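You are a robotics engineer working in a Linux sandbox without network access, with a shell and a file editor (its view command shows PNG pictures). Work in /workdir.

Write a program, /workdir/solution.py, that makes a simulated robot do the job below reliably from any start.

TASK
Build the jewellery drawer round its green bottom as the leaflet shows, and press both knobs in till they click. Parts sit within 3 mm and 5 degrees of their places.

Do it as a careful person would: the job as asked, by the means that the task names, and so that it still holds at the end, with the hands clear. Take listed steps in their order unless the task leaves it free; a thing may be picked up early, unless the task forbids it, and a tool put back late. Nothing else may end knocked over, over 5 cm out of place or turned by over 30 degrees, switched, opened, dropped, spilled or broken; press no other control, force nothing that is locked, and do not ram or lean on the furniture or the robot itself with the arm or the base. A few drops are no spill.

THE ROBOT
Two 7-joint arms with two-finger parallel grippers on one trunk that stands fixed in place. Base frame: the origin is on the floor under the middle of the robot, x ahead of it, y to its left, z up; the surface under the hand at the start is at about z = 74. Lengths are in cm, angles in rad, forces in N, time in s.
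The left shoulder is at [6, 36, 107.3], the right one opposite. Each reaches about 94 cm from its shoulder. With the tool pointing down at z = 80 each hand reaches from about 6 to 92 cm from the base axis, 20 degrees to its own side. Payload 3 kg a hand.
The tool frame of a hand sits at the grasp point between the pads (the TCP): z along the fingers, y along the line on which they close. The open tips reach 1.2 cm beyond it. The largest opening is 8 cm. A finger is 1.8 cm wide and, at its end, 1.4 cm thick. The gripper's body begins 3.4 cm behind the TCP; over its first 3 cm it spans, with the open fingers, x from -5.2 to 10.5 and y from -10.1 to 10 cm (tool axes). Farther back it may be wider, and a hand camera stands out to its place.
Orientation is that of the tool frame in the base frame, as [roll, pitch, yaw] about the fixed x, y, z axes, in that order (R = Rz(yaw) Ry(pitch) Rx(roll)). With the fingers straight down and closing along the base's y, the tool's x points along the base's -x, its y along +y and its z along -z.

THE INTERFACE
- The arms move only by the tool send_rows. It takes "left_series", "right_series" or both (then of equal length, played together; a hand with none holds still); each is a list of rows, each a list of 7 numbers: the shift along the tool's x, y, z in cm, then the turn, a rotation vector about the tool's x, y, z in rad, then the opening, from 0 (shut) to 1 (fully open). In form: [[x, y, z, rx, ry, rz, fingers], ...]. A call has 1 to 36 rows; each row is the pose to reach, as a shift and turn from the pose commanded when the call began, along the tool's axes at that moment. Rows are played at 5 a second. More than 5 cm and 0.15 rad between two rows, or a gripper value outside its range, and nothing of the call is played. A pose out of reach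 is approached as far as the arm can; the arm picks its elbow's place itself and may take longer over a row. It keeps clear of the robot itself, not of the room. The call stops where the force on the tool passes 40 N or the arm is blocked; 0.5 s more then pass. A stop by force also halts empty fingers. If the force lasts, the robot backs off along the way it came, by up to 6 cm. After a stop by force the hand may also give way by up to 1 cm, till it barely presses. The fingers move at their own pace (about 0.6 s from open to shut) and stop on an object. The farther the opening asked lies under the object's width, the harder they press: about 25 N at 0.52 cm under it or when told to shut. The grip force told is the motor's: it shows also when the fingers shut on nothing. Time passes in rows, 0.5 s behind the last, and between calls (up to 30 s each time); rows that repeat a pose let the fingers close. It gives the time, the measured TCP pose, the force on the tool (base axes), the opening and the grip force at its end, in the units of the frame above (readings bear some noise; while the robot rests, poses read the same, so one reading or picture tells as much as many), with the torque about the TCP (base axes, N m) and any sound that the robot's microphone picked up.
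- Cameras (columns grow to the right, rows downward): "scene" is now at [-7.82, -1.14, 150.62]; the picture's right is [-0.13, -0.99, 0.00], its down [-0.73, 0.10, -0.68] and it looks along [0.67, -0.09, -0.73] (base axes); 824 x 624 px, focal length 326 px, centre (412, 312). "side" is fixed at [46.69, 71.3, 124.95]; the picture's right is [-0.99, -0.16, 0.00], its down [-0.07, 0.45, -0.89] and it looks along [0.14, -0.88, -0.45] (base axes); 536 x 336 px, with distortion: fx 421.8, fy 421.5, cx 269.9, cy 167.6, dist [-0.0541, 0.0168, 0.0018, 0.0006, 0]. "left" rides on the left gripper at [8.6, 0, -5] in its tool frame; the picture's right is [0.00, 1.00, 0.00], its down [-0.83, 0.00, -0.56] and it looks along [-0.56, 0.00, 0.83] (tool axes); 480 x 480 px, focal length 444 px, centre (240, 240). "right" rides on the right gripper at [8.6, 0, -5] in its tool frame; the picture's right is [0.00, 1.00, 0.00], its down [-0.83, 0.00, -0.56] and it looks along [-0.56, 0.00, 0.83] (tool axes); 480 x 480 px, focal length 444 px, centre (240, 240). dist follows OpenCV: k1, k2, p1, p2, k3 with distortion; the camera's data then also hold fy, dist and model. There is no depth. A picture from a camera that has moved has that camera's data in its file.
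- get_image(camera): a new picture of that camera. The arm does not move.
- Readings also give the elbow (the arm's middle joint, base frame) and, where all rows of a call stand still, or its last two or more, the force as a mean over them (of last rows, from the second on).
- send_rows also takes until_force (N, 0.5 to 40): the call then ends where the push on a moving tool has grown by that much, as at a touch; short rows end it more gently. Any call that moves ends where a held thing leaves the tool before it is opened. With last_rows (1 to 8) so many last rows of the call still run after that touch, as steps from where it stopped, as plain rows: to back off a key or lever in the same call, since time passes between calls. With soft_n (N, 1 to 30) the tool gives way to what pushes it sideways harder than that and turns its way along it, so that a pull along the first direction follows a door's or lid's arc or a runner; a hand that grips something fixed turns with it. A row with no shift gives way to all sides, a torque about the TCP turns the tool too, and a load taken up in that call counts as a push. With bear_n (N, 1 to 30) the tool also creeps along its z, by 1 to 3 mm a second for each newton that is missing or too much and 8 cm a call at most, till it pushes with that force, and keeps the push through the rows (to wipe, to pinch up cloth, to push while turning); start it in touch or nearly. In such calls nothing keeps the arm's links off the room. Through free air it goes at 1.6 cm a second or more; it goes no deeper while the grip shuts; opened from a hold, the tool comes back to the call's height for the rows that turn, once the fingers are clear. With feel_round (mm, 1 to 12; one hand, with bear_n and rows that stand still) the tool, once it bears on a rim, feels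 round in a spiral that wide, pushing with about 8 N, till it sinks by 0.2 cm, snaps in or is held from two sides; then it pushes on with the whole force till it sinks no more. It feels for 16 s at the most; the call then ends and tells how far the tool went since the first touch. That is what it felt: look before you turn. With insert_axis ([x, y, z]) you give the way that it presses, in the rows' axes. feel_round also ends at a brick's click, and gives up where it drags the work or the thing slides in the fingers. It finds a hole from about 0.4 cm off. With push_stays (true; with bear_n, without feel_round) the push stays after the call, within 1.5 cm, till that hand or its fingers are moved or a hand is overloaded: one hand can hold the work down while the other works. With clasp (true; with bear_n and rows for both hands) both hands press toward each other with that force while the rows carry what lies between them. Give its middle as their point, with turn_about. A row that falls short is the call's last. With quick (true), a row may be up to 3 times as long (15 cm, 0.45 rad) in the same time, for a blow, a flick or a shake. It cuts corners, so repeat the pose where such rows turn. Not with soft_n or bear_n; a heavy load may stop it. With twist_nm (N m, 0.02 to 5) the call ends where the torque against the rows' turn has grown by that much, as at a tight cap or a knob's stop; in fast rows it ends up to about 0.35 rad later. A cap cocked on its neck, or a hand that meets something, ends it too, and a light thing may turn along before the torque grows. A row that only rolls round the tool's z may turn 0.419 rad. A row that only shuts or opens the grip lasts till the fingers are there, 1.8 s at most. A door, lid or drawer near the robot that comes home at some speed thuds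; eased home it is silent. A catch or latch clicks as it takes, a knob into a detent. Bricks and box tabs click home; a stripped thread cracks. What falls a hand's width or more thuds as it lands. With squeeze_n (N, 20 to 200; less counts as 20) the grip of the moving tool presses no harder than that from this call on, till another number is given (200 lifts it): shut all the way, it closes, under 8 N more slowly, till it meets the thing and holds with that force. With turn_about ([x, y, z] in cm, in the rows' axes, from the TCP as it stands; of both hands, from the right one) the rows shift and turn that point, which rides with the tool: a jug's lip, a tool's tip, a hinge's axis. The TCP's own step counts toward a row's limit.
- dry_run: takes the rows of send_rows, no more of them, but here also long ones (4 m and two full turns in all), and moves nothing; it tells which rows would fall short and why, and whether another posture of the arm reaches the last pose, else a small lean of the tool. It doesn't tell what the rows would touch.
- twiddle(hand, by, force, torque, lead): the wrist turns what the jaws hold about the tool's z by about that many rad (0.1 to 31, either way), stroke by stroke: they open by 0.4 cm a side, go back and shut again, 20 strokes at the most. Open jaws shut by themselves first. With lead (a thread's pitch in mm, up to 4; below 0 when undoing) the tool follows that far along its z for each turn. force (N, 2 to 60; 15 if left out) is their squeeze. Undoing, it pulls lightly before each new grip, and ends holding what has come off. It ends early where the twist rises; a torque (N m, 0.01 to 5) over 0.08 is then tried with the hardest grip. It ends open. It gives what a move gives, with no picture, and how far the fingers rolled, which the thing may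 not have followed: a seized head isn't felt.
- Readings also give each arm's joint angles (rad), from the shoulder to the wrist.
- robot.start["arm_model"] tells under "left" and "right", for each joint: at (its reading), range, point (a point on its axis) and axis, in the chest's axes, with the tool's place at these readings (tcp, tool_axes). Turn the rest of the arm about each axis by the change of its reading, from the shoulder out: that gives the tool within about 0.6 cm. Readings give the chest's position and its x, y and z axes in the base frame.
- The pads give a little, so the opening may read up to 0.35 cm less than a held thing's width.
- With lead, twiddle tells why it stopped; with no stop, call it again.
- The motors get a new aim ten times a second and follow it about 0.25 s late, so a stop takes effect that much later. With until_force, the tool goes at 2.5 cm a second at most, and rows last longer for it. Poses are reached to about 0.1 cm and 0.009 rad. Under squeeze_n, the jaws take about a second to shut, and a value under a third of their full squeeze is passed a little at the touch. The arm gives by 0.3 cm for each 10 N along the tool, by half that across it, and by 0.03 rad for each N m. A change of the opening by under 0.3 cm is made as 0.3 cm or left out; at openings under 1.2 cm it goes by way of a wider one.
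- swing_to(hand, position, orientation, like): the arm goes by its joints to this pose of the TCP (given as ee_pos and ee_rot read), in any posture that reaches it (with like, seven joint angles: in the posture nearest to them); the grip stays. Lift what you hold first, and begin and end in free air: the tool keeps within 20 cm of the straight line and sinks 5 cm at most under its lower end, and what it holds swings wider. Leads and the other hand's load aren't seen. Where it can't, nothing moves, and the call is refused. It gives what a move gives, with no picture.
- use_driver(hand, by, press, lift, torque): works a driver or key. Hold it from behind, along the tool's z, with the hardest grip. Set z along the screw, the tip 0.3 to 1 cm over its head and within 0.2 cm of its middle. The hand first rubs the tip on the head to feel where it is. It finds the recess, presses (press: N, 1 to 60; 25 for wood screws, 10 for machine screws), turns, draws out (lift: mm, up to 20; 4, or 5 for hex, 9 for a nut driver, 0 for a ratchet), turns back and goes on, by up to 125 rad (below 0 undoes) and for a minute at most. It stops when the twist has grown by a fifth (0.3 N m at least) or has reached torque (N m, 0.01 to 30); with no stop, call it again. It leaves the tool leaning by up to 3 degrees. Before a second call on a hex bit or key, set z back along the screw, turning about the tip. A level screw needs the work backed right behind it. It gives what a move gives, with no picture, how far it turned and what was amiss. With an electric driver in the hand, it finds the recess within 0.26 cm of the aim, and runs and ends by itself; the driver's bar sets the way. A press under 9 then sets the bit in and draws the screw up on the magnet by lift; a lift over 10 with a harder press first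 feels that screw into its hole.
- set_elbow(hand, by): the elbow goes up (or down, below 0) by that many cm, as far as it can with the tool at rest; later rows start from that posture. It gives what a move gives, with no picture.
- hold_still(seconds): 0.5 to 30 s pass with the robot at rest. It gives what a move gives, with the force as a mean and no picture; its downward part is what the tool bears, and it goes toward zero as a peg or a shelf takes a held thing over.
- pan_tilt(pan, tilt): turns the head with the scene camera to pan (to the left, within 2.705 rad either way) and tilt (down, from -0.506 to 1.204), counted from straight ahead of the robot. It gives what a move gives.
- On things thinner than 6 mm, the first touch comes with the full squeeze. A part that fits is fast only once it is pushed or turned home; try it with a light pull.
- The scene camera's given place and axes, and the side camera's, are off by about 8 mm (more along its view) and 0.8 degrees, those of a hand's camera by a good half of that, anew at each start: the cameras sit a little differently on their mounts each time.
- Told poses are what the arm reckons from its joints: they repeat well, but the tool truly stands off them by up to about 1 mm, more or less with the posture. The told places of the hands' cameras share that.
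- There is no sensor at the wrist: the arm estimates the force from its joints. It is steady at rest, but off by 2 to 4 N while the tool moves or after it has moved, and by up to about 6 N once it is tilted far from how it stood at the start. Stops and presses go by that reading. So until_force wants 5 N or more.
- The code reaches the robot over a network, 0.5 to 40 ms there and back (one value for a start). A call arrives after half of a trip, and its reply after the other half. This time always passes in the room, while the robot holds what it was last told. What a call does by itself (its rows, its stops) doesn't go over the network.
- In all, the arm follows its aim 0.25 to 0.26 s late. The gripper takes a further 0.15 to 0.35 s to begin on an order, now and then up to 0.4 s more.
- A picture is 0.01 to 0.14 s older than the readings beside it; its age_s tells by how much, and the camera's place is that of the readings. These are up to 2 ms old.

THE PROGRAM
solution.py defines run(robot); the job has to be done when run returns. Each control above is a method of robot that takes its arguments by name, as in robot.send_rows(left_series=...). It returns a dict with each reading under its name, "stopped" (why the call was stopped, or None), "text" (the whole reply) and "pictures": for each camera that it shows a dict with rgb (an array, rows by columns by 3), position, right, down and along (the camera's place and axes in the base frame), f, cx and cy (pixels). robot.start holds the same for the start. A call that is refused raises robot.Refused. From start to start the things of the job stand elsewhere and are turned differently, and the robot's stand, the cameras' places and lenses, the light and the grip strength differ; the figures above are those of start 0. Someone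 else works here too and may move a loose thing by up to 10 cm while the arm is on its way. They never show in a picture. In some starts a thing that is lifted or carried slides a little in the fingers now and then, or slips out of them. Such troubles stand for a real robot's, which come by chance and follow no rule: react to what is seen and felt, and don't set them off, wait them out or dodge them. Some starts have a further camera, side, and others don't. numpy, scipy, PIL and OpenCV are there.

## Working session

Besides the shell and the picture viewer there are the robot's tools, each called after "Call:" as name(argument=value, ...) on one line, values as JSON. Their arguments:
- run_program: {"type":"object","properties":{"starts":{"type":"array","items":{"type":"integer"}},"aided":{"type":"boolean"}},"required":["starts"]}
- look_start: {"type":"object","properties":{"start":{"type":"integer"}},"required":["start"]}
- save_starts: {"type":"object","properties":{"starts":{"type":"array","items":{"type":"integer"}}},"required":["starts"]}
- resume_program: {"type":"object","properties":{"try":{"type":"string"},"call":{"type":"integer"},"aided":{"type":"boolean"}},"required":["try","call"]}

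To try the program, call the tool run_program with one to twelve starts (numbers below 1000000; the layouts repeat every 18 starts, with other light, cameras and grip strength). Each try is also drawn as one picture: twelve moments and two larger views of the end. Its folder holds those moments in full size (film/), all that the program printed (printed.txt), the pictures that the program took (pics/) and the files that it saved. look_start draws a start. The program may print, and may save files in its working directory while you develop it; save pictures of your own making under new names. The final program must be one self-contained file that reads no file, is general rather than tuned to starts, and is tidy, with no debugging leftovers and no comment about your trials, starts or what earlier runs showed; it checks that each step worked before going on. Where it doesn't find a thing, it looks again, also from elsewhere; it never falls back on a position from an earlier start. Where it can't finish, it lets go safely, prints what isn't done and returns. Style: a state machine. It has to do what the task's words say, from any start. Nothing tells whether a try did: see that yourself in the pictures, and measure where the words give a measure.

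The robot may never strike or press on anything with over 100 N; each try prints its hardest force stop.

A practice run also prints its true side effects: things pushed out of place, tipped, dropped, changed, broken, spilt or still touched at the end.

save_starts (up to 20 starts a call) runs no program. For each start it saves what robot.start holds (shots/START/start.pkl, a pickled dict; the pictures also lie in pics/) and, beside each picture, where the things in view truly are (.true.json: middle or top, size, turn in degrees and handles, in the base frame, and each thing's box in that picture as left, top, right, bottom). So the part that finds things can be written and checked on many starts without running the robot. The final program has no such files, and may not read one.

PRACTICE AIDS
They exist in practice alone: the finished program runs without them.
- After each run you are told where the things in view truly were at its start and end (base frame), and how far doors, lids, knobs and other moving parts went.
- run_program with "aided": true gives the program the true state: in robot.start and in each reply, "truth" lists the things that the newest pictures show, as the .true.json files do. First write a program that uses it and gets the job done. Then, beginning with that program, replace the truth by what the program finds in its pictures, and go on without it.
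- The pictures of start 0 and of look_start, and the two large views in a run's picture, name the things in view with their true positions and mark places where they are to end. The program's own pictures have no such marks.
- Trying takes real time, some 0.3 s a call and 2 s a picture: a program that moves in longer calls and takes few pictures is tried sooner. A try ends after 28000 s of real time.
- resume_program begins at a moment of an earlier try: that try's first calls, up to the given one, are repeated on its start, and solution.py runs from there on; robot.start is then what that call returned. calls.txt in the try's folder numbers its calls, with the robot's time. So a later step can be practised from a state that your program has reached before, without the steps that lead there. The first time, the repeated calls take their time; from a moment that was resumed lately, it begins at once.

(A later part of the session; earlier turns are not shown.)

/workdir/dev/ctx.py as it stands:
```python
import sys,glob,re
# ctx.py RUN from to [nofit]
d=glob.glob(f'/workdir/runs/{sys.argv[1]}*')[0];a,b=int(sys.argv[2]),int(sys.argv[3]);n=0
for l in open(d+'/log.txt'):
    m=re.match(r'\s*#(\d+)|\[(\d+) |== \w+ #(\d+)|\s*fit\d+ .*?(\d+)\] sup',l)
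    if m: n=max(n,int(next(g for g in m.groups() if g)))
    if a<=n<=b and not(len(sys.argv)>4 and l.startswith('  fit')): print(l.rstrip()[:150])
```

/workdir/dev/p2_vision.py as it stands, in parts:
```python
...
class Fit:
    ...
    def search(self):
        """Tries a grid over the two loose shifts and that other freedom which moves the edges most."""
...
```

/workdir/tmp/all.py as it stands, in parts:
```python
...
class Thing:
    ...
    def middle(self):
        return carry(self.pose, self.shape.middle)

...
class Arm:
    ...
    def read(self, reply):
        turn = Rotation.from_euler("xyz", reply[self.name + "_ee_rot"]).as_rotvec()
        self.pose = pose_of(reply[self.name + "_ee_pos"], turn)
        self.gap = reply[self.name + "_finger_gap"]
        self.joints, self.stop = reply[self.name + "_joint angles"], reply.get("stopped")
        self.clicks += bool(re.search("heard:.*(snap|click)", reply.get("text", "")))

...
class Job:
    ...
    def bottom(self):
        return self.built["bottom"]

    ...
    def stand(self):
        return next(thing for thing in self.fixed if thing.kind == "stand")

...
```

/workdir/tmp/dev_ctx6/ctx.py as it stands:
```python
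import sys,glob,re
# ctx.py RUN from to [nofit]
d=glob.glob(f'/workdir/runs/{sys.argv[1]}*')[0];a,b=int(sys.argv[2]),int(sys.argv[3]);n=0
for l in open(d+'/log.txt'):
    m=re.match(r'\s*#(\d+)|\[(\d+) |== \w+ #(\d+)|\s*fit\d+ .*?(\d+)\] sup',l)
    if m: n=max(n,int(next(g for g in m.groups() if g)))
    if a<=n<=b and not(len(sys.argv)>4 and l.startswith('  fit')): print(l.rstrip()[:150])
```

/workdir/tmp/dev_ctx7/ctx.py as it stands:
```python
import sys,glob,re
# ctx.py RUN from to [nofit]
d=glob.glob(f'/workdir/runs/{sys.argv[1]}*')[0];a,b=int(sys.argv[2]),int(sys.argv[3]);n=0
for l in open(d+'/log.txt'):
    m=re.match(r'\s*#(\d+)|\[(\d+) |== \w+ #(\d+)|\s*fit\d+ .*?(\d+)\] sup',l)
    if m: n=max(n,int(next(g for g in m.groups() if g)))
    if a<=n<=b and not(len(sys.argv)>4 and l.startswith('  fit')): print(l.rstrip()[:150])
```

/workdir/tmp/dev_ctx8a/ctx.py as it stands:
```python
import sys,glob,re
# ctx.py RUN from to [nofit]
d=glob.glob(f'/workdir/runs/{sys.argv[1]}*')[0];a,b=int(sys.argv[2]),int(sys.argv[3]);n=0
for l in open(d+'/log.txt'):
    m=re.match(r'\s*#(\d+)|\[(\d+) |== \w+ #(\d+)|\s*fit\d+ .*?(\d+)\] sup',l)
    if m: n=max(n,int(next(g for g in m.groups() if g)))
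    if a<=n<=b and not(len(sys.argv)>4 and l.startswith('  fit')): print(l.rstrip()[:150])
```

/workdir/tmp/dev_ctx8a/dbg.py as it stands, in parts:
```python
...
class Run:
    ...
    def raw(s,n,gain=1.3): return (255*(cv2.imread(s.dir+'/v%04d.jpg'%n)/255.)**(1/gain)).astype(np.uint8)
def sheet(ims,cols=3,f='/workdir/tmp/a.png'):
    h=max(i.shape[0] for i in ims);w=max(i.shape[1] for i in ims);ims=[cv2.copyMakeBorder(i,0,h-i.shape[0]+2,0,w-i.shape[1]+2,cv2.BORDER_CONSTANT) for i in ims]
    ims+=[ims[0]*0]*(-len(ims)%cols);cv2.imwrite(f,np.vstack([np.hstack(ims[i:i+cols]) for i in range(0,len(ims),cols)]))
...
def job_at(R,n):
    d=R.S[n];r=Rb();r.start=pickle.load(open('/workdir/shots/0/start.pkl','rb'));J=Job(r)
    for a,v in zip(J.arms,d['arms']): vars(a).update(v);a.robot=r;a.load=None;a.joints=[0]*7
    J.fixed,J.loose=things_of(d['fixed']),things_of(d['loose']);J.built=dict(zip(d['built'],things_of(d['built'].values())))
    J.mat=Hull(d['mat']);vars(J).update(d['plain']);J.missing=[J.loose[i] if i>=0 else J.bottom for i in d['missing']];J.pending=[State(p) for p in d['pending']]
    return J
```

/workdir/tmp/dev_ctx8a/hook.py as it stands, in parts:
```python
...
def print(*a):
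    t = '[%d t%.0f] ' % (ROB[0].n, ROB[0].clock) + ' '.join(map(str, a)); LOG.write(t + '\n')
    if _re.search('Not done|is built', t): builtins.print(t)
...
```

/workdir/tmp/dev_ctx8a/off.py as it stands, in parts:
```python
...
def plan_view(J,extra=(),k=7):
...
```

```bash
cd /workdir && export OMP_NUM_THREADS=1 OPENBLAS_NUM_THREADS=1 && cat > tmp/q.py <<'EOF'
exec(open('/workdir/dev/dbg.py').read())
R=Run('025_start67')
for n in (min(R.S),741,745):
    J=job_at(R,n);print(n,[(t.kind,t.middle.round(1)) for t in J.loose if t.kind=='knob'],J.stand.middle,J.bottom.middle)
print([(n,R.V[n]['hand'],R.V[n]['tool'][:3,3].round(0)) for n in R.V if 742<n<830])
ns=[n for n in R.V if 742<n<760][:4]
ims=[R.raw(n) for n in ns]
im=plan_view(J,[t for t in J.loose if t.kind=='knob'],k=5);ims.append(im)
sheet(ims,3)
EOF
python3 tmp/q.py; python3 dev/ctx.py 025_start67 741 746
```

```text
46 [('knob', array([ 69.2, -24.4,  74.7])), ('knob', array([ 45.7, -25.7,  74.7]))] [ 57.066 -35.94   74.575] [ 62.747 -15.108  74.26 ]
741 [('knob', array([ 45.7, -25.7,  74.7]))] [ 56.999 -35.968  74.575] [ 58.882 -10.465  74.26 ]
745 [('knob', array([ 45.7, -25.7,  74.7]))] [ 56.999 -35.968  74.575] [ 58.882 -10.465  74.26 ]
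[(745, 'left', array([ 45., -26.,  84.])), (750, 'left', array([ 43., -27., 101.])), (752, 'left', array([ 52., -19., 100.])), (754, 'left', array([ 42., -13.,  98.])), (759, 'left', array([ 56., -12.,  87.])), (761, 'left', array([57., -9., 88.])), (763, 'left', array([57., -9., 88.])), (768, 'left', array([ 36., -17.,  87.])), (770, 'left', array([ 34., -20.,  88.])), (772, 'left', array([ 30., -16.,  86.])), (777, 'left', array([ 49., -25.,  87.])), (779, 'left', array([ 46., -26.,  88.])), (781, 'left', array([ 41., -22.,  86.])), (787, 'left', array([ 46.,  38., 105.])), (789, 'left', array([ 60.,  37., 105.])), (791, 'left', array([ 70.,  34., 106.])), (793, 'left', array([ 66.,  11., 106.])), (795, 'left', array([ 59.,  14., 105.])), (797, 'left', array([ 46.,  15., 105.])), (799, 'left', array([ 52.,  14., 106.])), (801, 'left', array([ 71.,  18., 107.])), (803, 'left', array([ 57.,  27., 106.])), (805, 'left', array([ 60.,  27., 107.])), (808, 'right', array([ 46., -38., 105.])), (810, 'right', array([ 60., -37., 105.])), (812, 'right', array([ 70., -34., 106.])), (814, 'right', array([ 66., -11., 106.])), (816, 'right', array([ 59., -14., 105.])), (818, 'right', array([ 46., -15., 105.])), (820, 'right', array([ 53., -14., 106.])), (822, 'right', array([ 71., -18., 107.])), (824, 'right', array([ 57., -27., 106.])), (826, 'right', array([ 60., -27., 107.]))]
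  fit853 15 [739, 741] sup 0.59/0.55 n 3922 [-0.12  0.08  0.04] [-0. -0.  0.]
  fit854 face [739, 741] sup 0.74/0.65 n 501 [-0.09 -0.01 -0.04] [0.    0.    0.001]
  fit855 left side [739, 741] sup 0.73/0.55 n 364 [-0.01  0.01 -0.04] [ 0.    -0.     0.004]
  fit856 right side [739, 741] sup 0.73/0.64 n 393 [-0.03 -0.06 -0.09] [-0.     0.     0.001]
  fit857 end [739, 741] sup 0.87/0.78 n 461 [-0.    0.04 -0.01] [ 0.     0.    -0.003]
  fit858 roll [739, 741] sup 0.53/0.43 n 139 [ 0.06 -0.   -0.01] [ 0.     0.    -0.001]
  fit859 roll [739, 741] sup 0.63/0.47 n 113 [0.04 0.02 0.  ] [ 0.    -0.    -0.001]
  fit860 roll [739, 741] sup 0.61/0.45 n 140 [ 0.07 -0.04 -0.01] [-0.    -0.    -0.002]
  fit861 pillow [739, 741] sup 0.57/0.51 n 332 [ 0.07 -0.16 -0.09] [ 0.    -0.    -0.006]
  fit862 cover [739, 741] sup 0.78/0.75 n 290 [ 0.02  0.07 -0.04] [ 0.    -0.     0.007]
  fit863 cover [739, 741] sup 0.63/0.55 n 373 [ 0.04  0.04 -0.03] [-0.     0.     0.001]
  fit864 knob [739, 741] sup 0.73/0.71 n 168 [ 0.01  0.04 -0.  ] [-0.    0.   -0.02]
  fit865 knob [739, 741] sup 0.75/0.73 n 168 [-0.01 -0.   -0.05] [-0.033  0.015 -0.06 ]
  fit866 knob [739, 741] sup 0.75/0.66 n 165 [-0.01 -0.01 -0.02] [-0.022  0.016 -0.009]
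  fit867 knob [739, 741] sup 0.75/0.73 n 151 [-0.    0.    0.01] [ 0.002  0.004 -0.008]
  fit868 knob [739, 741] sup 0.75/0.72 n 155 [0.   0.   0.01] [ 0.008 -0.004 -0.006]
  FLAW front knob: off [-0.04  0.01 -0.  ] turned 0.007 support 0.73 free 0.75 rise -0.02 proud None
== plan #741
== pick #742 ('knob', 'left', None, 'lean 0.00', 'width 1.3 open 2.7', '')
  #743 t1128 r n12  p[ 52.   -49.87 106.23] F[-0.  0. -0.] gap7.94
  #744 t1133 l n22  p[ 45.4  -25.87  84.45] F[ 1.  2. -1.] gap7.99
  fit869 knob [745] sup 0.00/0.00 n 116 [ 0.03 -0.04  0.  ] [ 0.    -0.     0.002]
[745 t1133] pick: the knob is not where it was
== plan #745
== search #745
```

View /workdir/tmp/a.png

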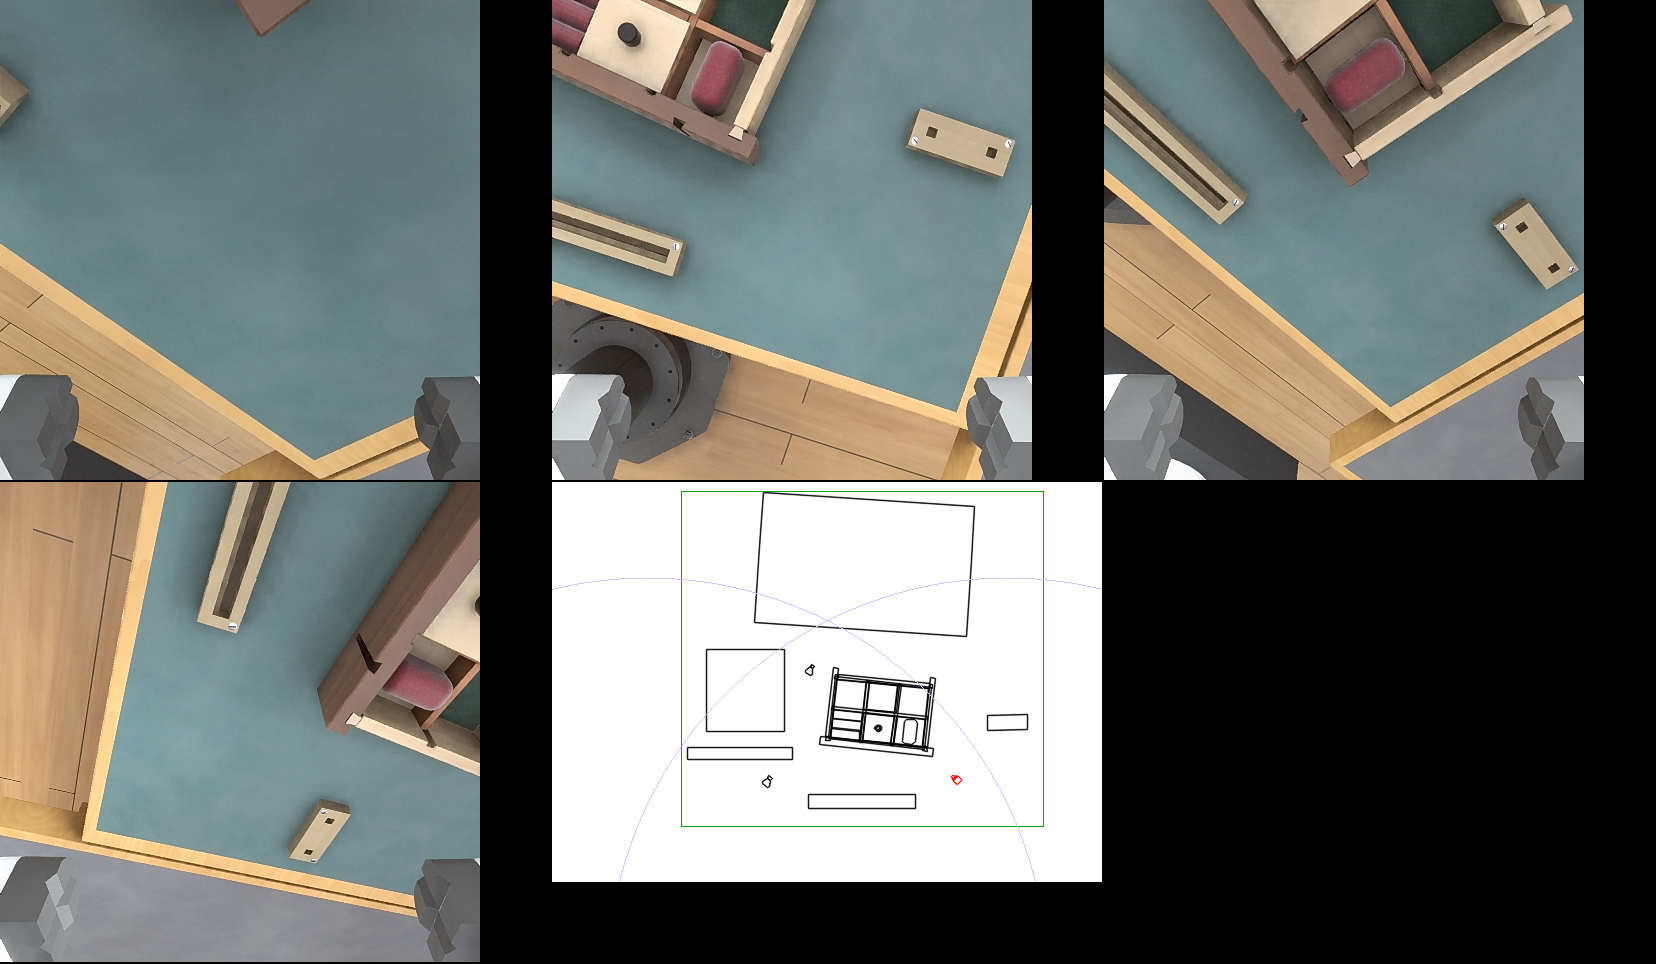

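```bash
cd /workdir && export OMP_NUM_THREADS=1 OPENBLAS_NUM_THREADS=1 && cat > tmp/q.py <<'EOF'
exec(open('/workdir/dev/dbg.py').read())
R=Run('025_start67')
print([(n,R.V[n]['state'],R.V[n]['tool'][:3,3].round(0)) for n in R.V if 510<n<545])
ns=[n for n in R.V if 510<n<535][:6]+[808,810,812,816,818,822]
ims=[cv2.resize(R.raw(n),(400,400),interpolation=cv2.INTER_AREA) for n in ns]
sheet(ims,4)
EOF
python3 tmp/q.py; python3 dev/ctx.py 025_start67 505 540 nofit
```

```text
[(511, 'pick', array([ 39., -30.,  85.])), (513, 'pick', array([ 39., -30.,  79.])), (517, 'pick', array([ 39., -30.,  76.])), (525, 'search', array([ 46., -20., 101.])), (527, 'search', array([ 53., -16., 101.])), (529, 'search', array([62., -9., 96.])), (534, 'search', array([ 43., -24.,  89.])), (536, 'search', array([ 49., -20.,  89.])), (538, 'search', array([ 41., -16.,  88.])), (542, 'check', array([ 58., -14.,  94.])), (544, 'check', array([58., -9., 95.]))]
  #506 t750 r n8  p[54.89 -7.56 94.11] F[ 1. -0. -1.] gap7.99
  FLAW pillow: off [-0.09 -0.02 -0.  ] turned -0.002 support 0.56 free 0.57 rise -0.06 proud None
== plan #507
== pick #508 ('cover', 'left', 'front cover', 'lean 0.00', 'width 6.6 open 8.0', '')
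  #509 t758 r n14  p[ 51.79 -50.07 105.88] F[2. 1. 0.] gap7.99
  #510 t764 l n25  p[ 39.08 -30.31  84.66] F[-0.  0.  0.] gap7.99
  #512 t767 l n8  p[ 39.03 -30.34  78.91] F[1. 0. 1.] gap7.99
  #514 t769 l n3  p[ 39.01 -30.41  77.85] F[0. 1. 1.] gap7.99
  #515 t771 l n9 until=8 p[ 39.06 -30.43  75.72] F[0. 0. 1.] gap7.99
  #516 t774 l n6 squee=60 p[ 39.06 -30.41  75.63] F[-1.  0.  1.] gap6.48
  #518 t776 l n4  p[ 39.05 -30.38  76.89] F[ 0. -1. -0.] gap6.48
== approach #518
  #519 t778 l n4  p[ 39.07 -30.31  82.39] F[ 1.  1. -1.] gap6.48
  #520 t779 l n11  p[ 48.55 -19.24  84.17] F[ 0. -1.  0.] gap4.27 stopped in row 6: the held thing left the tool
[520 t779] approach: the cover has slipped out of the fingers
== plan #520
== search #520
  #524 t782 l n7  p[ 45.66 -19.62 101.26] F[-0. -0.  1.] gap7.99
  #526 t785 l n8  p[ 52.7  -16.1  100.83] F[-1. -1.  1.] gap7.99
  #528 t788 l n6  p[61.57 -9.31 95.87] F[-0. -0.  1.] gap7.99
  #533 t793 l n9  p[ 43.22 -24.17  89.36] F[-1. -0. -0.] gap7.99
  #535 t795 l n6  p[ 48.65 -20.05  89.41] F[ 0.  0. -1.] gap7.99
  #537 t800 l n16  p[ 41.4  -15.99  87.74] F[ 1.  0. -0.] gap7.99
[538 t800] found the cover at [ 46.2 -21.7  74.5]
== plan #538
== check #538
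```

View /workdir/tmp/a.png

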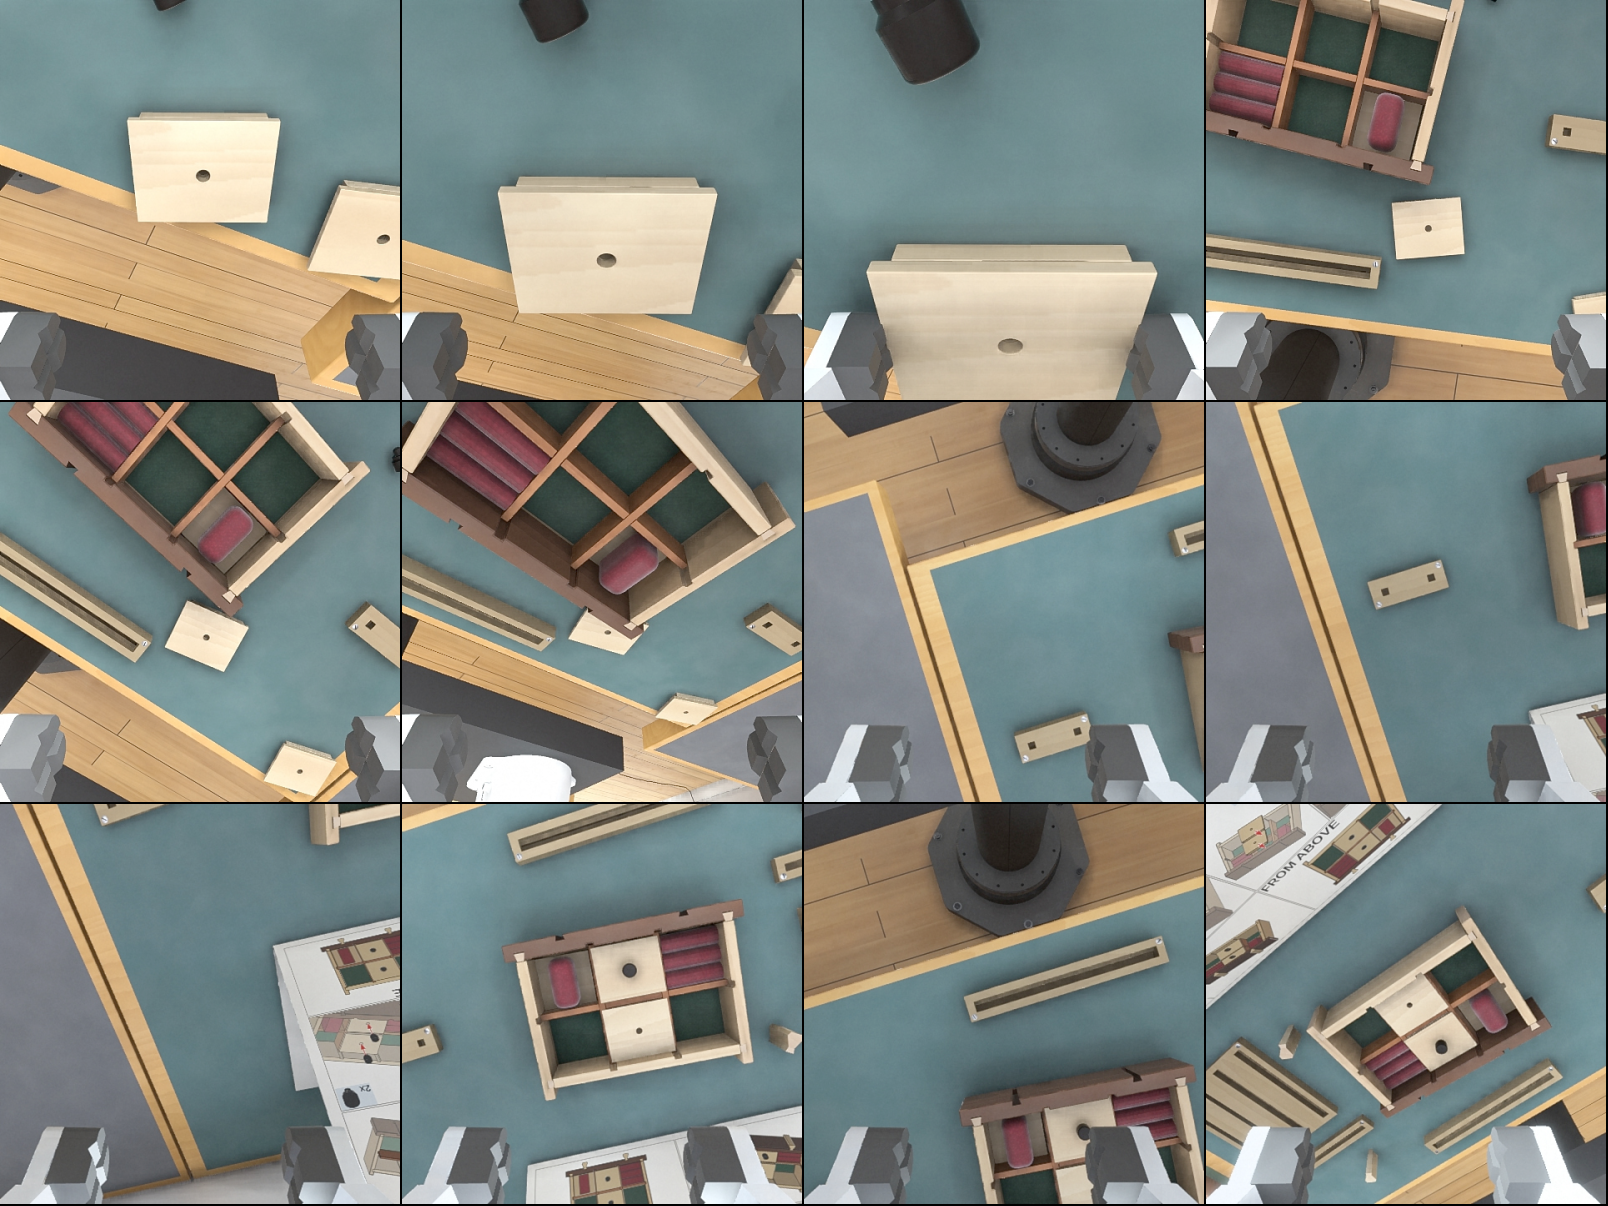

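```bash
cd /workdir && ls runs/025_start67/film; export OMP_NUM_THREADS=1 && cat > tmp/q.py <<'EOF'
exec(open('/workdir/dev/dbg.py').read())
R=Run('025_start67')
for n in R.V:
    for t in R.V[n]['truth']:
        if 'knob' in t['name'] and (n<600 or n>745) and abs(t['centre'][2]-77.75)>.3: print(n,t['centre'])
ns=[787,789,791,793,795,797,799,801,803,805,824,826]
ims=[cv2.resize(R.raw(n),(400,400),interpolation=cv2.INTER_AREA) for n in ns]
sheet(ims,4)
EOF
python3 tmp/q.py | head
```

```text
00_0s.png
01_51s.png
02_136s.png
03_218s.png
04_340s.png
05_646s.png
06_800s.png
07_1093s.png
08_1351s.png
09_1664s.png
10_2280s.png
11_2459s.png
```

View /workdir/runs/025_start67/film.png

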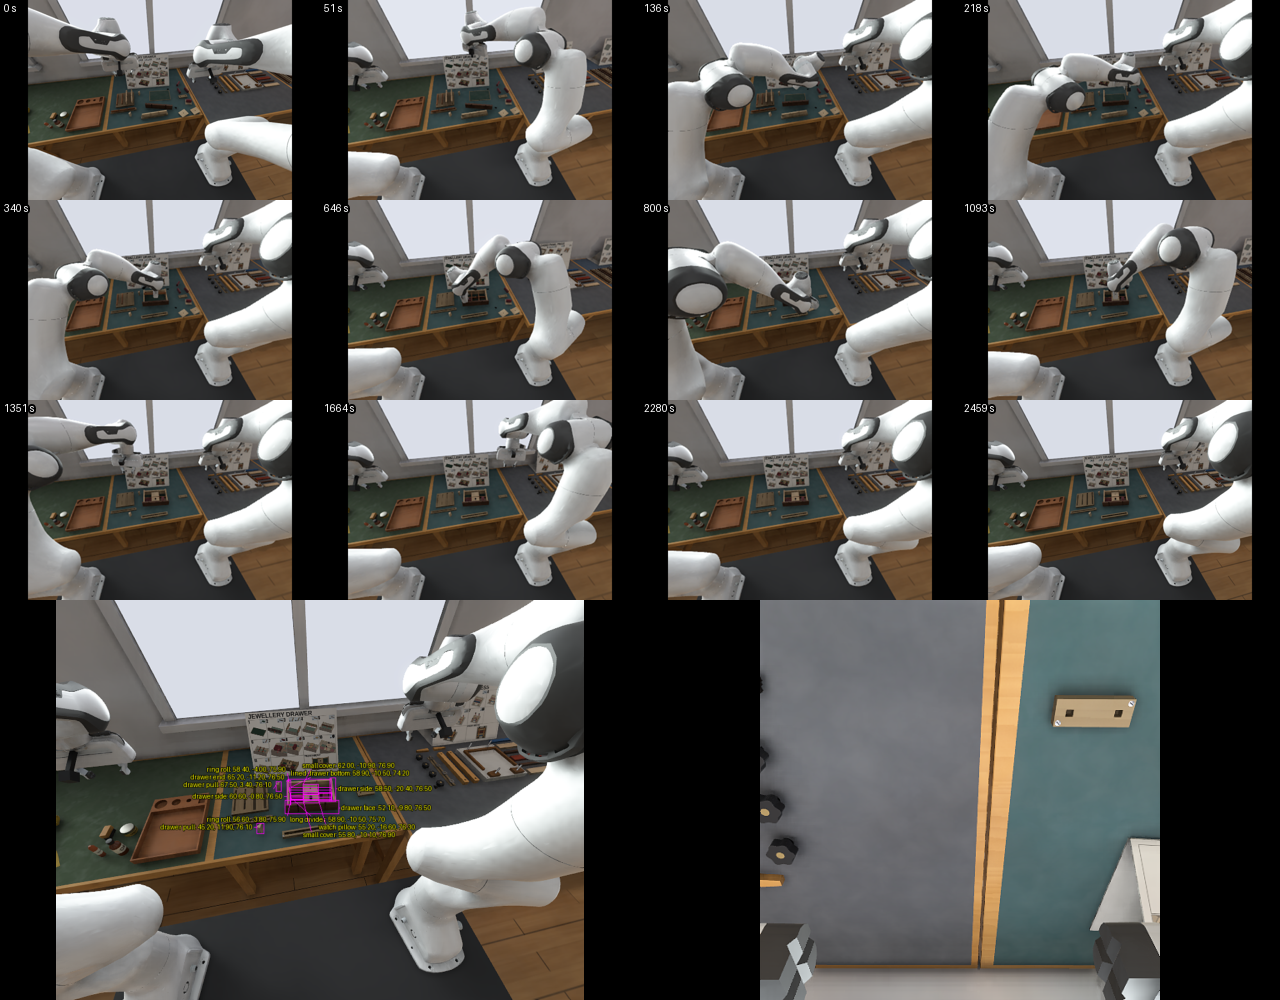

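View /workdir/tmp/a.png

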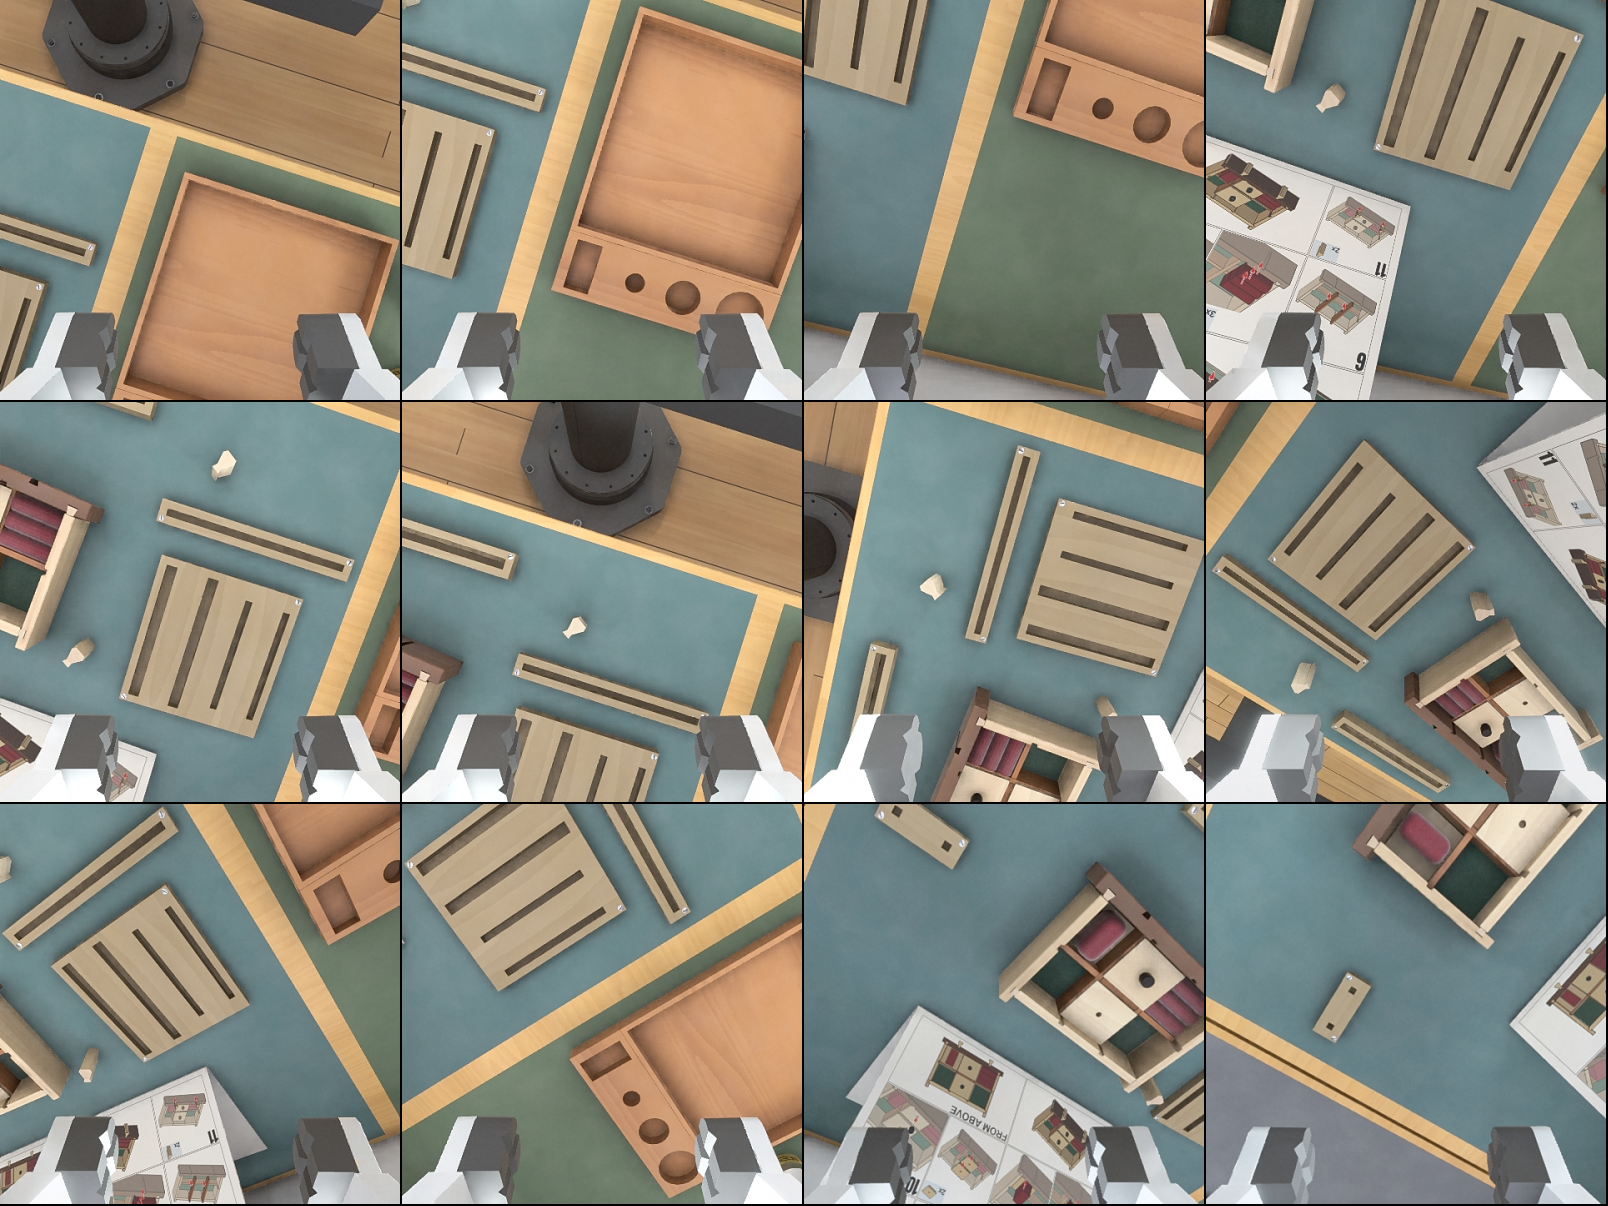

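```bash
cd /workdir && export OMP_NUM_THREADS=1 && python3 dev/ctx.py 025_start56 795 840 | grep -v "fit.* \(face\|side\|end\|roll\|pillow\|cover\)" | cut -c1-130 | tail -62; echo; python3 dev/ctx.py 025_start65 1005 1030 nofit | cut -c1-130; python3 dev/ctx.py 025_start65 1070 1095 nofit | cut -c1-130
```

```text
  fit814 knob [798] sup 0.66/0.56 n 95 [-0.14 -0.09  0.04] [-0.     0.     0.091]
  #799 t1287 r n8  p[ 71.88 -28.51  79.87] F[ 1. -1. -1.] gap2.69
  fit815 knob [798, 800] sup 0.64/0.58 n 173 [0.03 0.01 0.  ] [-0.     0.     0.031]
  #801 t1289 r n3  p[ 71.96 -28.52  78.84] F[ 1.  1. -2.] gap2.69
  #802 t1291 r n9 until=8 p[ 71.97 -28.54  76.68] F[-0. -1. -1.] gap2.69
  #803 t1294 r n6 squee=60 p[ 71.96 -28.54  76.66] F[-0. -1. -1.] gap1.26
  fit816 knob [804] sup 0.66/0.38 n 70 [-0.01 -0.04  0.01] [ 0. -0.  0.]
  fit817 knob [804] sup 0.69/0.36 n 73 [-0.02 -0.04  0.04] [-0.07  0.03  0.  ]
  fit818 knob [804] sup 0.69/0.36 n 73 [-0.01 -0.01  0.01] [-0.01   0.004  0.   ]
  #805 t1296 r n4  p[ 71.93 -28.55  77.82] F[-1. -0. -0.] gap1.26
== approach #805
  #806 t1297 r n4  p[ 71.88 -28.51  82.84] F[-2. -1. -2.] gap1.26
  #807 t1300 r n12  p[73.5  -1.12 84.5 ] F[-1. -0. -0.] gap1.26
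  fit819 knob [808] sup 0.68/0.42 n 88 [ 0.01 -0.01 -0.02] [-0. -0.  0.]
  fit820 15 [808] sup 0.64/0.52 n 1095 [ 0.    0.02 -0.07] [0. 0. 0.]
== align #808
  #809 t1303 r n8  p[73.49 -1.2  80.41] F[-1. -1. -1.] gap1.26
  fit821 knob [810] sup 0.60/0.35 n 96 [-0.02  0.01  0.02] [ 0.  0. -0.]
  fit822 knob [810] sup 0.64/0.39 n 79 [-0.01  0.06 -0.03] [ 0.111 -0.002 -0.   ]
  fit823 knob [810] sup 0.67/0.40 n 83 [-0.01  0.11 -0.11] [ 0.073 -0.001 -0.   ]
  fit824 15 [808, 810] sup 0.63/0.51 n 1773 [ 0.   -0.01 -0.07] [0.    0.    0.001]
  #811 t1305 r n2  p[73.49 -1.18 79.89] F[-1. -1. -1.] gap1.26
  #812 t1306 r n2  p[73.5  -1.18 79.9 ] F[-1. -1. -1.] gap1.26
  #813 t1308 r n2  p[73.5  -1.06 79.88] F[-1. -0. -1.] gap1.26
  #814 t1309 r n2  p[73.56 -1.21 79.89] F[-1.  0.  0.] gap1.26
  #815 t1310 r n2  p[73.47 -1.17 79.93] F[ 0. -0. -1.] gap1.26
== lower #815
  #816 t1312 r n5 until=7 p[73.57 -1.08 79.43] F[-1.  0.  1.] gap1.26
  #817 t1314 r n5 until=7 p[73.58 -1.09 79.44] F[-0. -0. -0.] gap1.26 stopped in row 4: TOUCH
  fit825 knob [818] sup 0.63/0.37 n 88 [-0.01 -0.   -0.01] [-0.  0. -0.]
  fit826 knob [818] sup 0.71/0.46 n 80 [-0.    0.08 -0.07] [ 0.085 -0.001  0.   ]
  fit827 knob [818] sup 0.70/0.44 n 85 [-0.    0.12 -0.1 ] [ 0.072 -0.001  0.   ]
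== snap_in #818
  #819 t1320 r n26 until=20 p[73.46 -1.42 78.67] F[ 1. -1.  0.] gap1.29 stopped in row 24: TOUCH
  #820 t1325 r n26 until=30 p[73.39 -1.37 78.62] F[ 2. -3.  2.] gap1.29 stopped in row 22: TOUCH
== let_go #820
  #821 t1328 r n6  p[73.39 -1.37 78.63] F[ 1. -1. -0.] gap1.89
  #822 t1329 r n5  p[73.35 -1.26 81.06] F[ 1.  0. -1.] gap1.89
== press_home #822
  #823 t1332 r n6 squee=20 p[73.33 -1.26 81.02] F[-1.  1.  0.] gap0.03
  #824 t1333 r n2  p[73.28 -1.21 83.76] F[-1. -0. -1.] gap0.03
  #825 t1334 r n1  p[73.4  -1.03 83.73] F[-2. -0. -1.] gap0.03
  #826 t1336 r n4  p[73.41 -1.06 82.38] F[-1.  0. -1.] gap0.03
  #827 t1340 r n17 until=6 p[73.47 -0.99 79.77] F[-0. -0. -0.] gap0.03 stopped in row 16: TOUCH
  #828 t1345 r n26 until=30 p[73.4  -0.98 79.23] F[-1.  1.  0.] gap0.03 stopped in row 20: TOUCH
  #829 t1346 r n4  p[73.37 -1.06 81.16] F[-1.  0. -0.] gap0.03
== check #829
  #832 t1348 r n2  p[73.35 -1.01 83.75] F[ 0.  0. -0.] gap0.03
  #833 t1351 r n9  p[68.86  1.68 94.43] F[ 2. -1. -0.] gap8.01
  #835 t1354 r n12  p[69.32 -3.26 94.57] F[-1. -0. -1.] gap8.01
  fit828 16 [834, 836] sup 0.54/0.44 n 4243 [ 0.   -0.07 -0.04] [ 0.  0. -0.]
  fit839 knob [834, 836] sup 0.72/0.70 n 157 [ 0.01 -0.1  -0.01] [-0.  0.  0.]
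  fit840 knob [834, 836] sup 0.09/0.03 n 162 [ 0.14 -0.01 -0.  ] [-0.     0.     0.002]
  fit841 knob [834, 836] sup 0.09/0.03 n 165 [ 0.03 -0.01 -0.04] [-0.014  0.016  0.005]
  fit842 knob [834, 836] sup 0.06/0.06 n 154 [ 0.02  0.02 -0.18] [-0.037  0.059  0.   ]
  fit843 knob [834, 836] sup 0.07/0.02 n 156 [ 0.02  0.01 -0.11] [-0.013  0.016 -0.   ]
  fit844 knob [834, 836] sup 0.07/0.02 n 154 [ 0.    0.01 -0.01] [-0.003  0.006 -0.001]
  FLAW back knob: off [ 0.01  0.14 -0.  ] turned -0.002 support 0.09 free 0.07 rise -0.26 proud 0.0
[836 t1354] the back knob is not in its place
== plan #836
== search #836
  #840 t1360 r n12  p[ 72.51   1.26 101.18] F[-1. -2. -0.] gap8.01

  #1006 t1608 r n8  p[ 61.98 -33.61  79.87] F[ 1. -1. -0.] gap2.71
  #1008 t1610 r n3  p[ 61.99 -33.65  78.94] F[ 2. -0. -1.] gap2.71
  #1009 t1612 r n9 until=8 p[ 62.02 -33.6   76.68] F[ 4. -4.  2.] gap2.71
  #1010 t1615 r n6 squee=60 p[ 62.02 -33.59  76.68] F[ 3. -3.  2.] gap1.29
  #1012 t1617 r n4  p[ 62.03 -33.59  77.9 ] F[ 1. -0.  1.] gap1.29
== approach #1012
  #1013 t1618 r n4  p[ 61.99 -33.59  82.96] F[2. 0. 0.] gap1.29
  #1014 t1622 r n13  p[69.41 -1.47 84.52] F[ 1. -1. -1.] gap1.29
== align #1015
  #1016 t1625 r n8  p[69.37 -1.53 80.44] F[ 2. -1.  0.] gap1.29
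  #1018 t1626 r n2  p[69.36 -1.54 79.9 ] F[ 2. -1. -1.] gap1.29
  #1019 t1628 r n2  p[69.36 -1.53 79.92] F[ 2. -1. -1.] gap1.29
== lower #1019
  #1020 t1629 r n5 until=7 p[69.38 -1.4  79.45] F[ 1. -1.  5.] gap1.29
  #1021 t1631 r n5 until=7 p[69.43 -1.48 79.47] F[2. 1. 2.] gap1.29 stopped in row 4: TOUCH
== snap_in #1022
  #1023 t1637 r n26 until=20 p[69.35 -1.73 78.59] F[ 4. -2.  1.] gap1.31 stopped in row 23: TOUCH
  #1024 t1641 r n26 until=30 p[69.27 -1.6  78.59] F[ 3. -0.  5.] gap1.31 stopped in row 20: TOUCH
== let_go #1024
  #1025 t1644 r n6  p[69.21 -1.59 78.58] F[ 4. -1.  4.] gap1.93
  #1026 t1645 r n5  p[69.16 -1.53 81.02] F[ 1. -0. -2.] gap1.91
== press_home #1026
  #1027 t1648 r n6 squee=20 p[69.16 -1.53 81.02] F[ 1.  0. -1.] gap0.00
  #1028 t1649 r n2  p[69.22 -1.47 83.69] F[ 2. -0.  0.] gap0.00
  #1029 t1650 r n1  p[69.32 -1.42 83.76] F[ 1. -0.  1.] gap0.00
  #1030 t1652 r n4  p[69.31 -1.42 82.39] F[3. 0. 1.] gap0.00
  #1070 t1732 r n2  p[68.92 -3.33 82.53] F[ 2. -1. -2.] gap1.24
  #1071 t1736 r n13  p[ 62.11 -27.82  82.61] F[ 4.  1. -0.] gap1.24
  #1072 t1737 r n3  p[ 62.09 -27.76  81.94] F[ 4.  0. -1.] gap1.24
== align #1073
  #1074 t1740 r n8  p[ 61.99 -27.82  77.81] F[3. 1. 1.] gap1.24
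  #1076 t1741 r n2  p[ 62.   -27.81  77.31] F[3. 0. 2.] gap1.24
  #1077 t1742 r n2  p[ 62.   -27.8   77.32] F[3. 0. 2.] gap1.24
  #1078 t1744 r n2  p[ 62.11 -27.82  77.29] F[2. 1. 2.] gap1.24
== lower #1078
  #1079 t1745 r n6 until=7 p[ 62.11 -27.8   77.28] F[2. 1. 1.] gap1.24 stopped in row 3: TOUCH
== back_out #1079
[1079 t1745] the knob is caught 0.93 cm over its seat
  #1080 t1746 r n2  p[ 62.08 -27.82  77.77] F[ 3.  2. -0.] gap1.24
== align #1080
  #1081 t1748 r n3  p[ 62.02 -27.79  77.92] F[3. 1. 0.] gap1.24
  #1083 t1749 r n2  p[ 62.03 -27.77  77.48] F[ 2.  2. -0.] gap1.24
  #1084 t1750 r n2  p[ 62.03 -27.77  77.48] F[ 2.  2. -0.] gap1.24
  #1085 t1752 r n2  p[ 62.03 -27.77  77.48] F[ 2.  2. -0.] gap1.24
  #1086 t1753 r n2  p[ 62.13 -27.78  77.47] F[ 2.  2. -0.] gap1.24
  #1087 t1754 r n2  p[ 62.05 -27.83  77.46] F[ 2.  3. -0.] gap1.24
== lower #1087
  #1088 t1756 r n6 until=7 p[ 62.06 -27.84  76.85] F[3. 2. 1.] gap1.24 stopped in row 6: TOUCH
== let_go #1088
  #1089 t1758 r n6  p[ 62.05 -27.84  76.85] F[2. 2. 1.] gap1.84
  #1090 t1761 r n7  p[ 62.05 -27.8   80.58] F[2. 1. 0.] gap1.84
== plan #1090
== pick #1091 ('knob', 'right', 'back knob', 'lean 0.00', 'width 1.3 open 2.7', '')
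  #1092 t1763 r n3  p[ 62.05 -27.79  83.78] F[ 4.  2. -1.] gap1.84
  #1093 t1766 r n13  p[ 62.01 -28.62  85.68] F[ 2. -1.  1.] gap7.96
  #1095 t1769 r n8  p[ 62.05 -28.57  79.86] F[1. 1. 2.] gap2.71
```

```bash
cd /workdir && cat > tmp/k.py <<'EOF'
import glob,re
for d in sorted(glob.glob('/workdir/runs/02[135]_*')):
    L=[l for l in open(d+'/log.txt') if not l.startswith('  fit')];on=False;out=[]
    for i,l in enumerate(L):
        if l.startswith('== pick'): on='knob' in l and ("front knob" in l or "back knob" in l)
        if on and l.startswith('== lower'):
            j=i+1
            while L[j].startswith('  #') and 'until=7' in L[j]: j+=1
            z=re.search(r'p\[(.*?)\]',L[j-1]);
            if not z: continue
            z=z[1].split()[2];nxt=L[j]
            res='caught' if 'caught' in nxt or 'back_out' in nxt else 'snap' if any('snap' in x and 'heard' in x for x in L[j:j+4]) else 'NOCLICK'
            out.append(z+':'+res)
    print(d[-11:],' '.join(out))
EOF
python3 tmp/k.py
```

```text
021_start38 79.:snap 78.98:snap
021_start40 79.17:snap 79.02:snap
021_start41 78.97:snap 79.05:snap
021_start43 
021_start45 79.01:snap
021_start46 78.9:NOCLICK 79.01:snap
021_start47 79.01:snap 79.:snap
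021_start48 79.03:snap 79.01:snap
023_start49 79.67:caught 79.68:caught 79.68:caught 79.66:caught 79.7:caught 79.73:caught 79.04:snap 78.97:snap
023_start50 79.04:snap 78.99:snap
023_start51 79.27:snap 79.36:caught 78.93:snap
023_start52 79.59:snap 79.41:caught 78.95:snap
023_start53 79.09:snap 79.07:snap
023_start54 79.24:snap 79.29:snap
023_start55 78.93:snap 79.37:snap
023_start57 78.93:snap 78.96:snap
023_start60 79.49:caught 79.11:snap 78.93:snap
023_start62 79.06:snap 79.04:snap
025_start56 79.01:snap 79.44:NOCLICK 79.33:snap
025_start58 78.75:snap 79.34:snap
025_start59 79.01:snap 79.:snap
025_start61 79.13:snap 79.12:snap
025_start63 79.16:snap 79.33:snap
025_start64 78.98:snap 78.97:snap
025_start65 79.01:snap 79.47:NOCLICK 79.32:snap
025_start66 79.01:snap 79.43:snap
025_start67 79.02:snap
025_start68 79.03:snap 78.96:snap
025_start69 
025_start70 78.93:snap 79.03:snap
```

```bash
cd /workdir && export OMP_NUM_THREADS=1 && python3 dev/ctx.py 025_start68 421 740 nofit | grep -v "^  #.* n[0-9]* *p\|FLAW\|== plan\|== check\|== search\|until=[678] " | cut -c1-130 | head -60; cat > tmp/q.py <<'EOF'
exec(open('/workdir/dev/dbg.py').read())
R=Run('025_start68')
ns=[n for n in R.V if R.V[n]['state']=='pick' and 440<n<735]
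print(ns)
for n in ns[:14]: print(n,[(t['centre'],t['tilt'],t['yaw']) for t in R.V[n]['truth'] if 'roll' in t['name'] and t['centre'][2]<75.2])
sheet([cv2.resize(R.raw(n),(360,360),interpolation=cv2.INTER_AREA) for n in ns[:16]],4)
EOF
python3 tmp/q.py
```

```text
[421 t616] approach: the roll has slipped out of the fingers
[439 t642] found the roll at [ 70.  -20.7  74.9]
== pick #446 ('roll', 'right', None, 'lean 0.28', 'width 5.7 open 7.1', 'skew')
  #456 t681 r n6 squee=25 p[ 70.23 -20.89  75.87] F[ 1. -2.  4.] gap6.01
[457 t684] pick: the roll is not in the fingers, which have shut to 6.0 cm
[476 t709] found the roll at [ 69.9 -20.8  74.9]
== review #476
[549 t832] found the knob at [ 67.3 -22.7  74.7]
== pick #556 ('roll', 'right', None, 'lean 0.28', 'width 5.7 open 7.1', 'skew')
  #565 t868 r n6 squee=25 p[ 70.18 -20.93  75.84] F[ 0. -1.  2.] gap5.99
[566 t870] pick: the roll is not in the fingers, which have shut to 6.0 cm
[585 t898] found the roll at [ 69.9 -20.8  74.9]
== pick #592 ('roll', 'right', None, 'lean 0.28', 'width 5.7 open 8.0', 'skew')
  #599 t931 r n6 squee=25 p[ 70.25 -21.11  77.1 ] F[ 0. -5. 10.] gap0.00
[600 t934] pick: the roll is not in the fingers, which have shut to 0.0 cm
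[619 t960] found the roll at [ 69.5 -18.3  74.9]
== review #619
  #667 t1047 r n0 hand=right posit=[52.0, -50.0, 106.0] orien=[3.141592653589793, 2.220446049250313e-16, 3.141592653589793] like=[
== pick #674 ('roll', 'right', None, 'lean 0.00', 'width 5.7 open 8.0', 'skew')
  #681 t1071 r n6 squee=25 p[ 69.28 -18.27  76.22] F[ 0. -1.  1.] gap5.98
[682 t1074] pick: the roll is not in the fingers, which have shut to 6.0 cm
[701 t1102] found the roll at [ 69.4 -18.2  74.9]
== pick #708 ('roll', 'right', None, 'lean 0.70', 'width 2.7 open 4.1', '')
  #717 t1136 r n6 squee=25 p[ 69.75 -20.87  76.28] F[-1. -0.  0.] gap2.59
== set_down #719
== let_go #724
== pick #734 ('roll', 'right', None, 'lean 0.50', 'width 5.7 open 7.1', '')
[451, 453, 560, 562, 594, 596, 676, 678, 712, 714, 718]
451 [([69.9, -20.7, 74.9], 90, -77.0)]
453 [([69.9, -20.7, 74.9], 90, -77.0)]
560 [([69.9, -20.7, 74.9], 90, -77.0)]
562 [([69.9, -20.7, 74.9], 90, -77.0)]
594 [([69.8, -20.7, 74.9], 90, -77.0)]
596 [([69.8, -20.7, 74.9], 90, -77.0)]
676 [([69.4, -18.2, 74.9], 90, -81.0)]
678 [([69.4, -18.2, 74.9], 90, -81.0)]
712 [([69.4, -18.2, 74.9], 90, -82.0)]
714 [([69.4, -18.2, 74.9], 90, -82.0)]
718 [([69.4, -18.2, 74.9], 90, -83.0)]
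```

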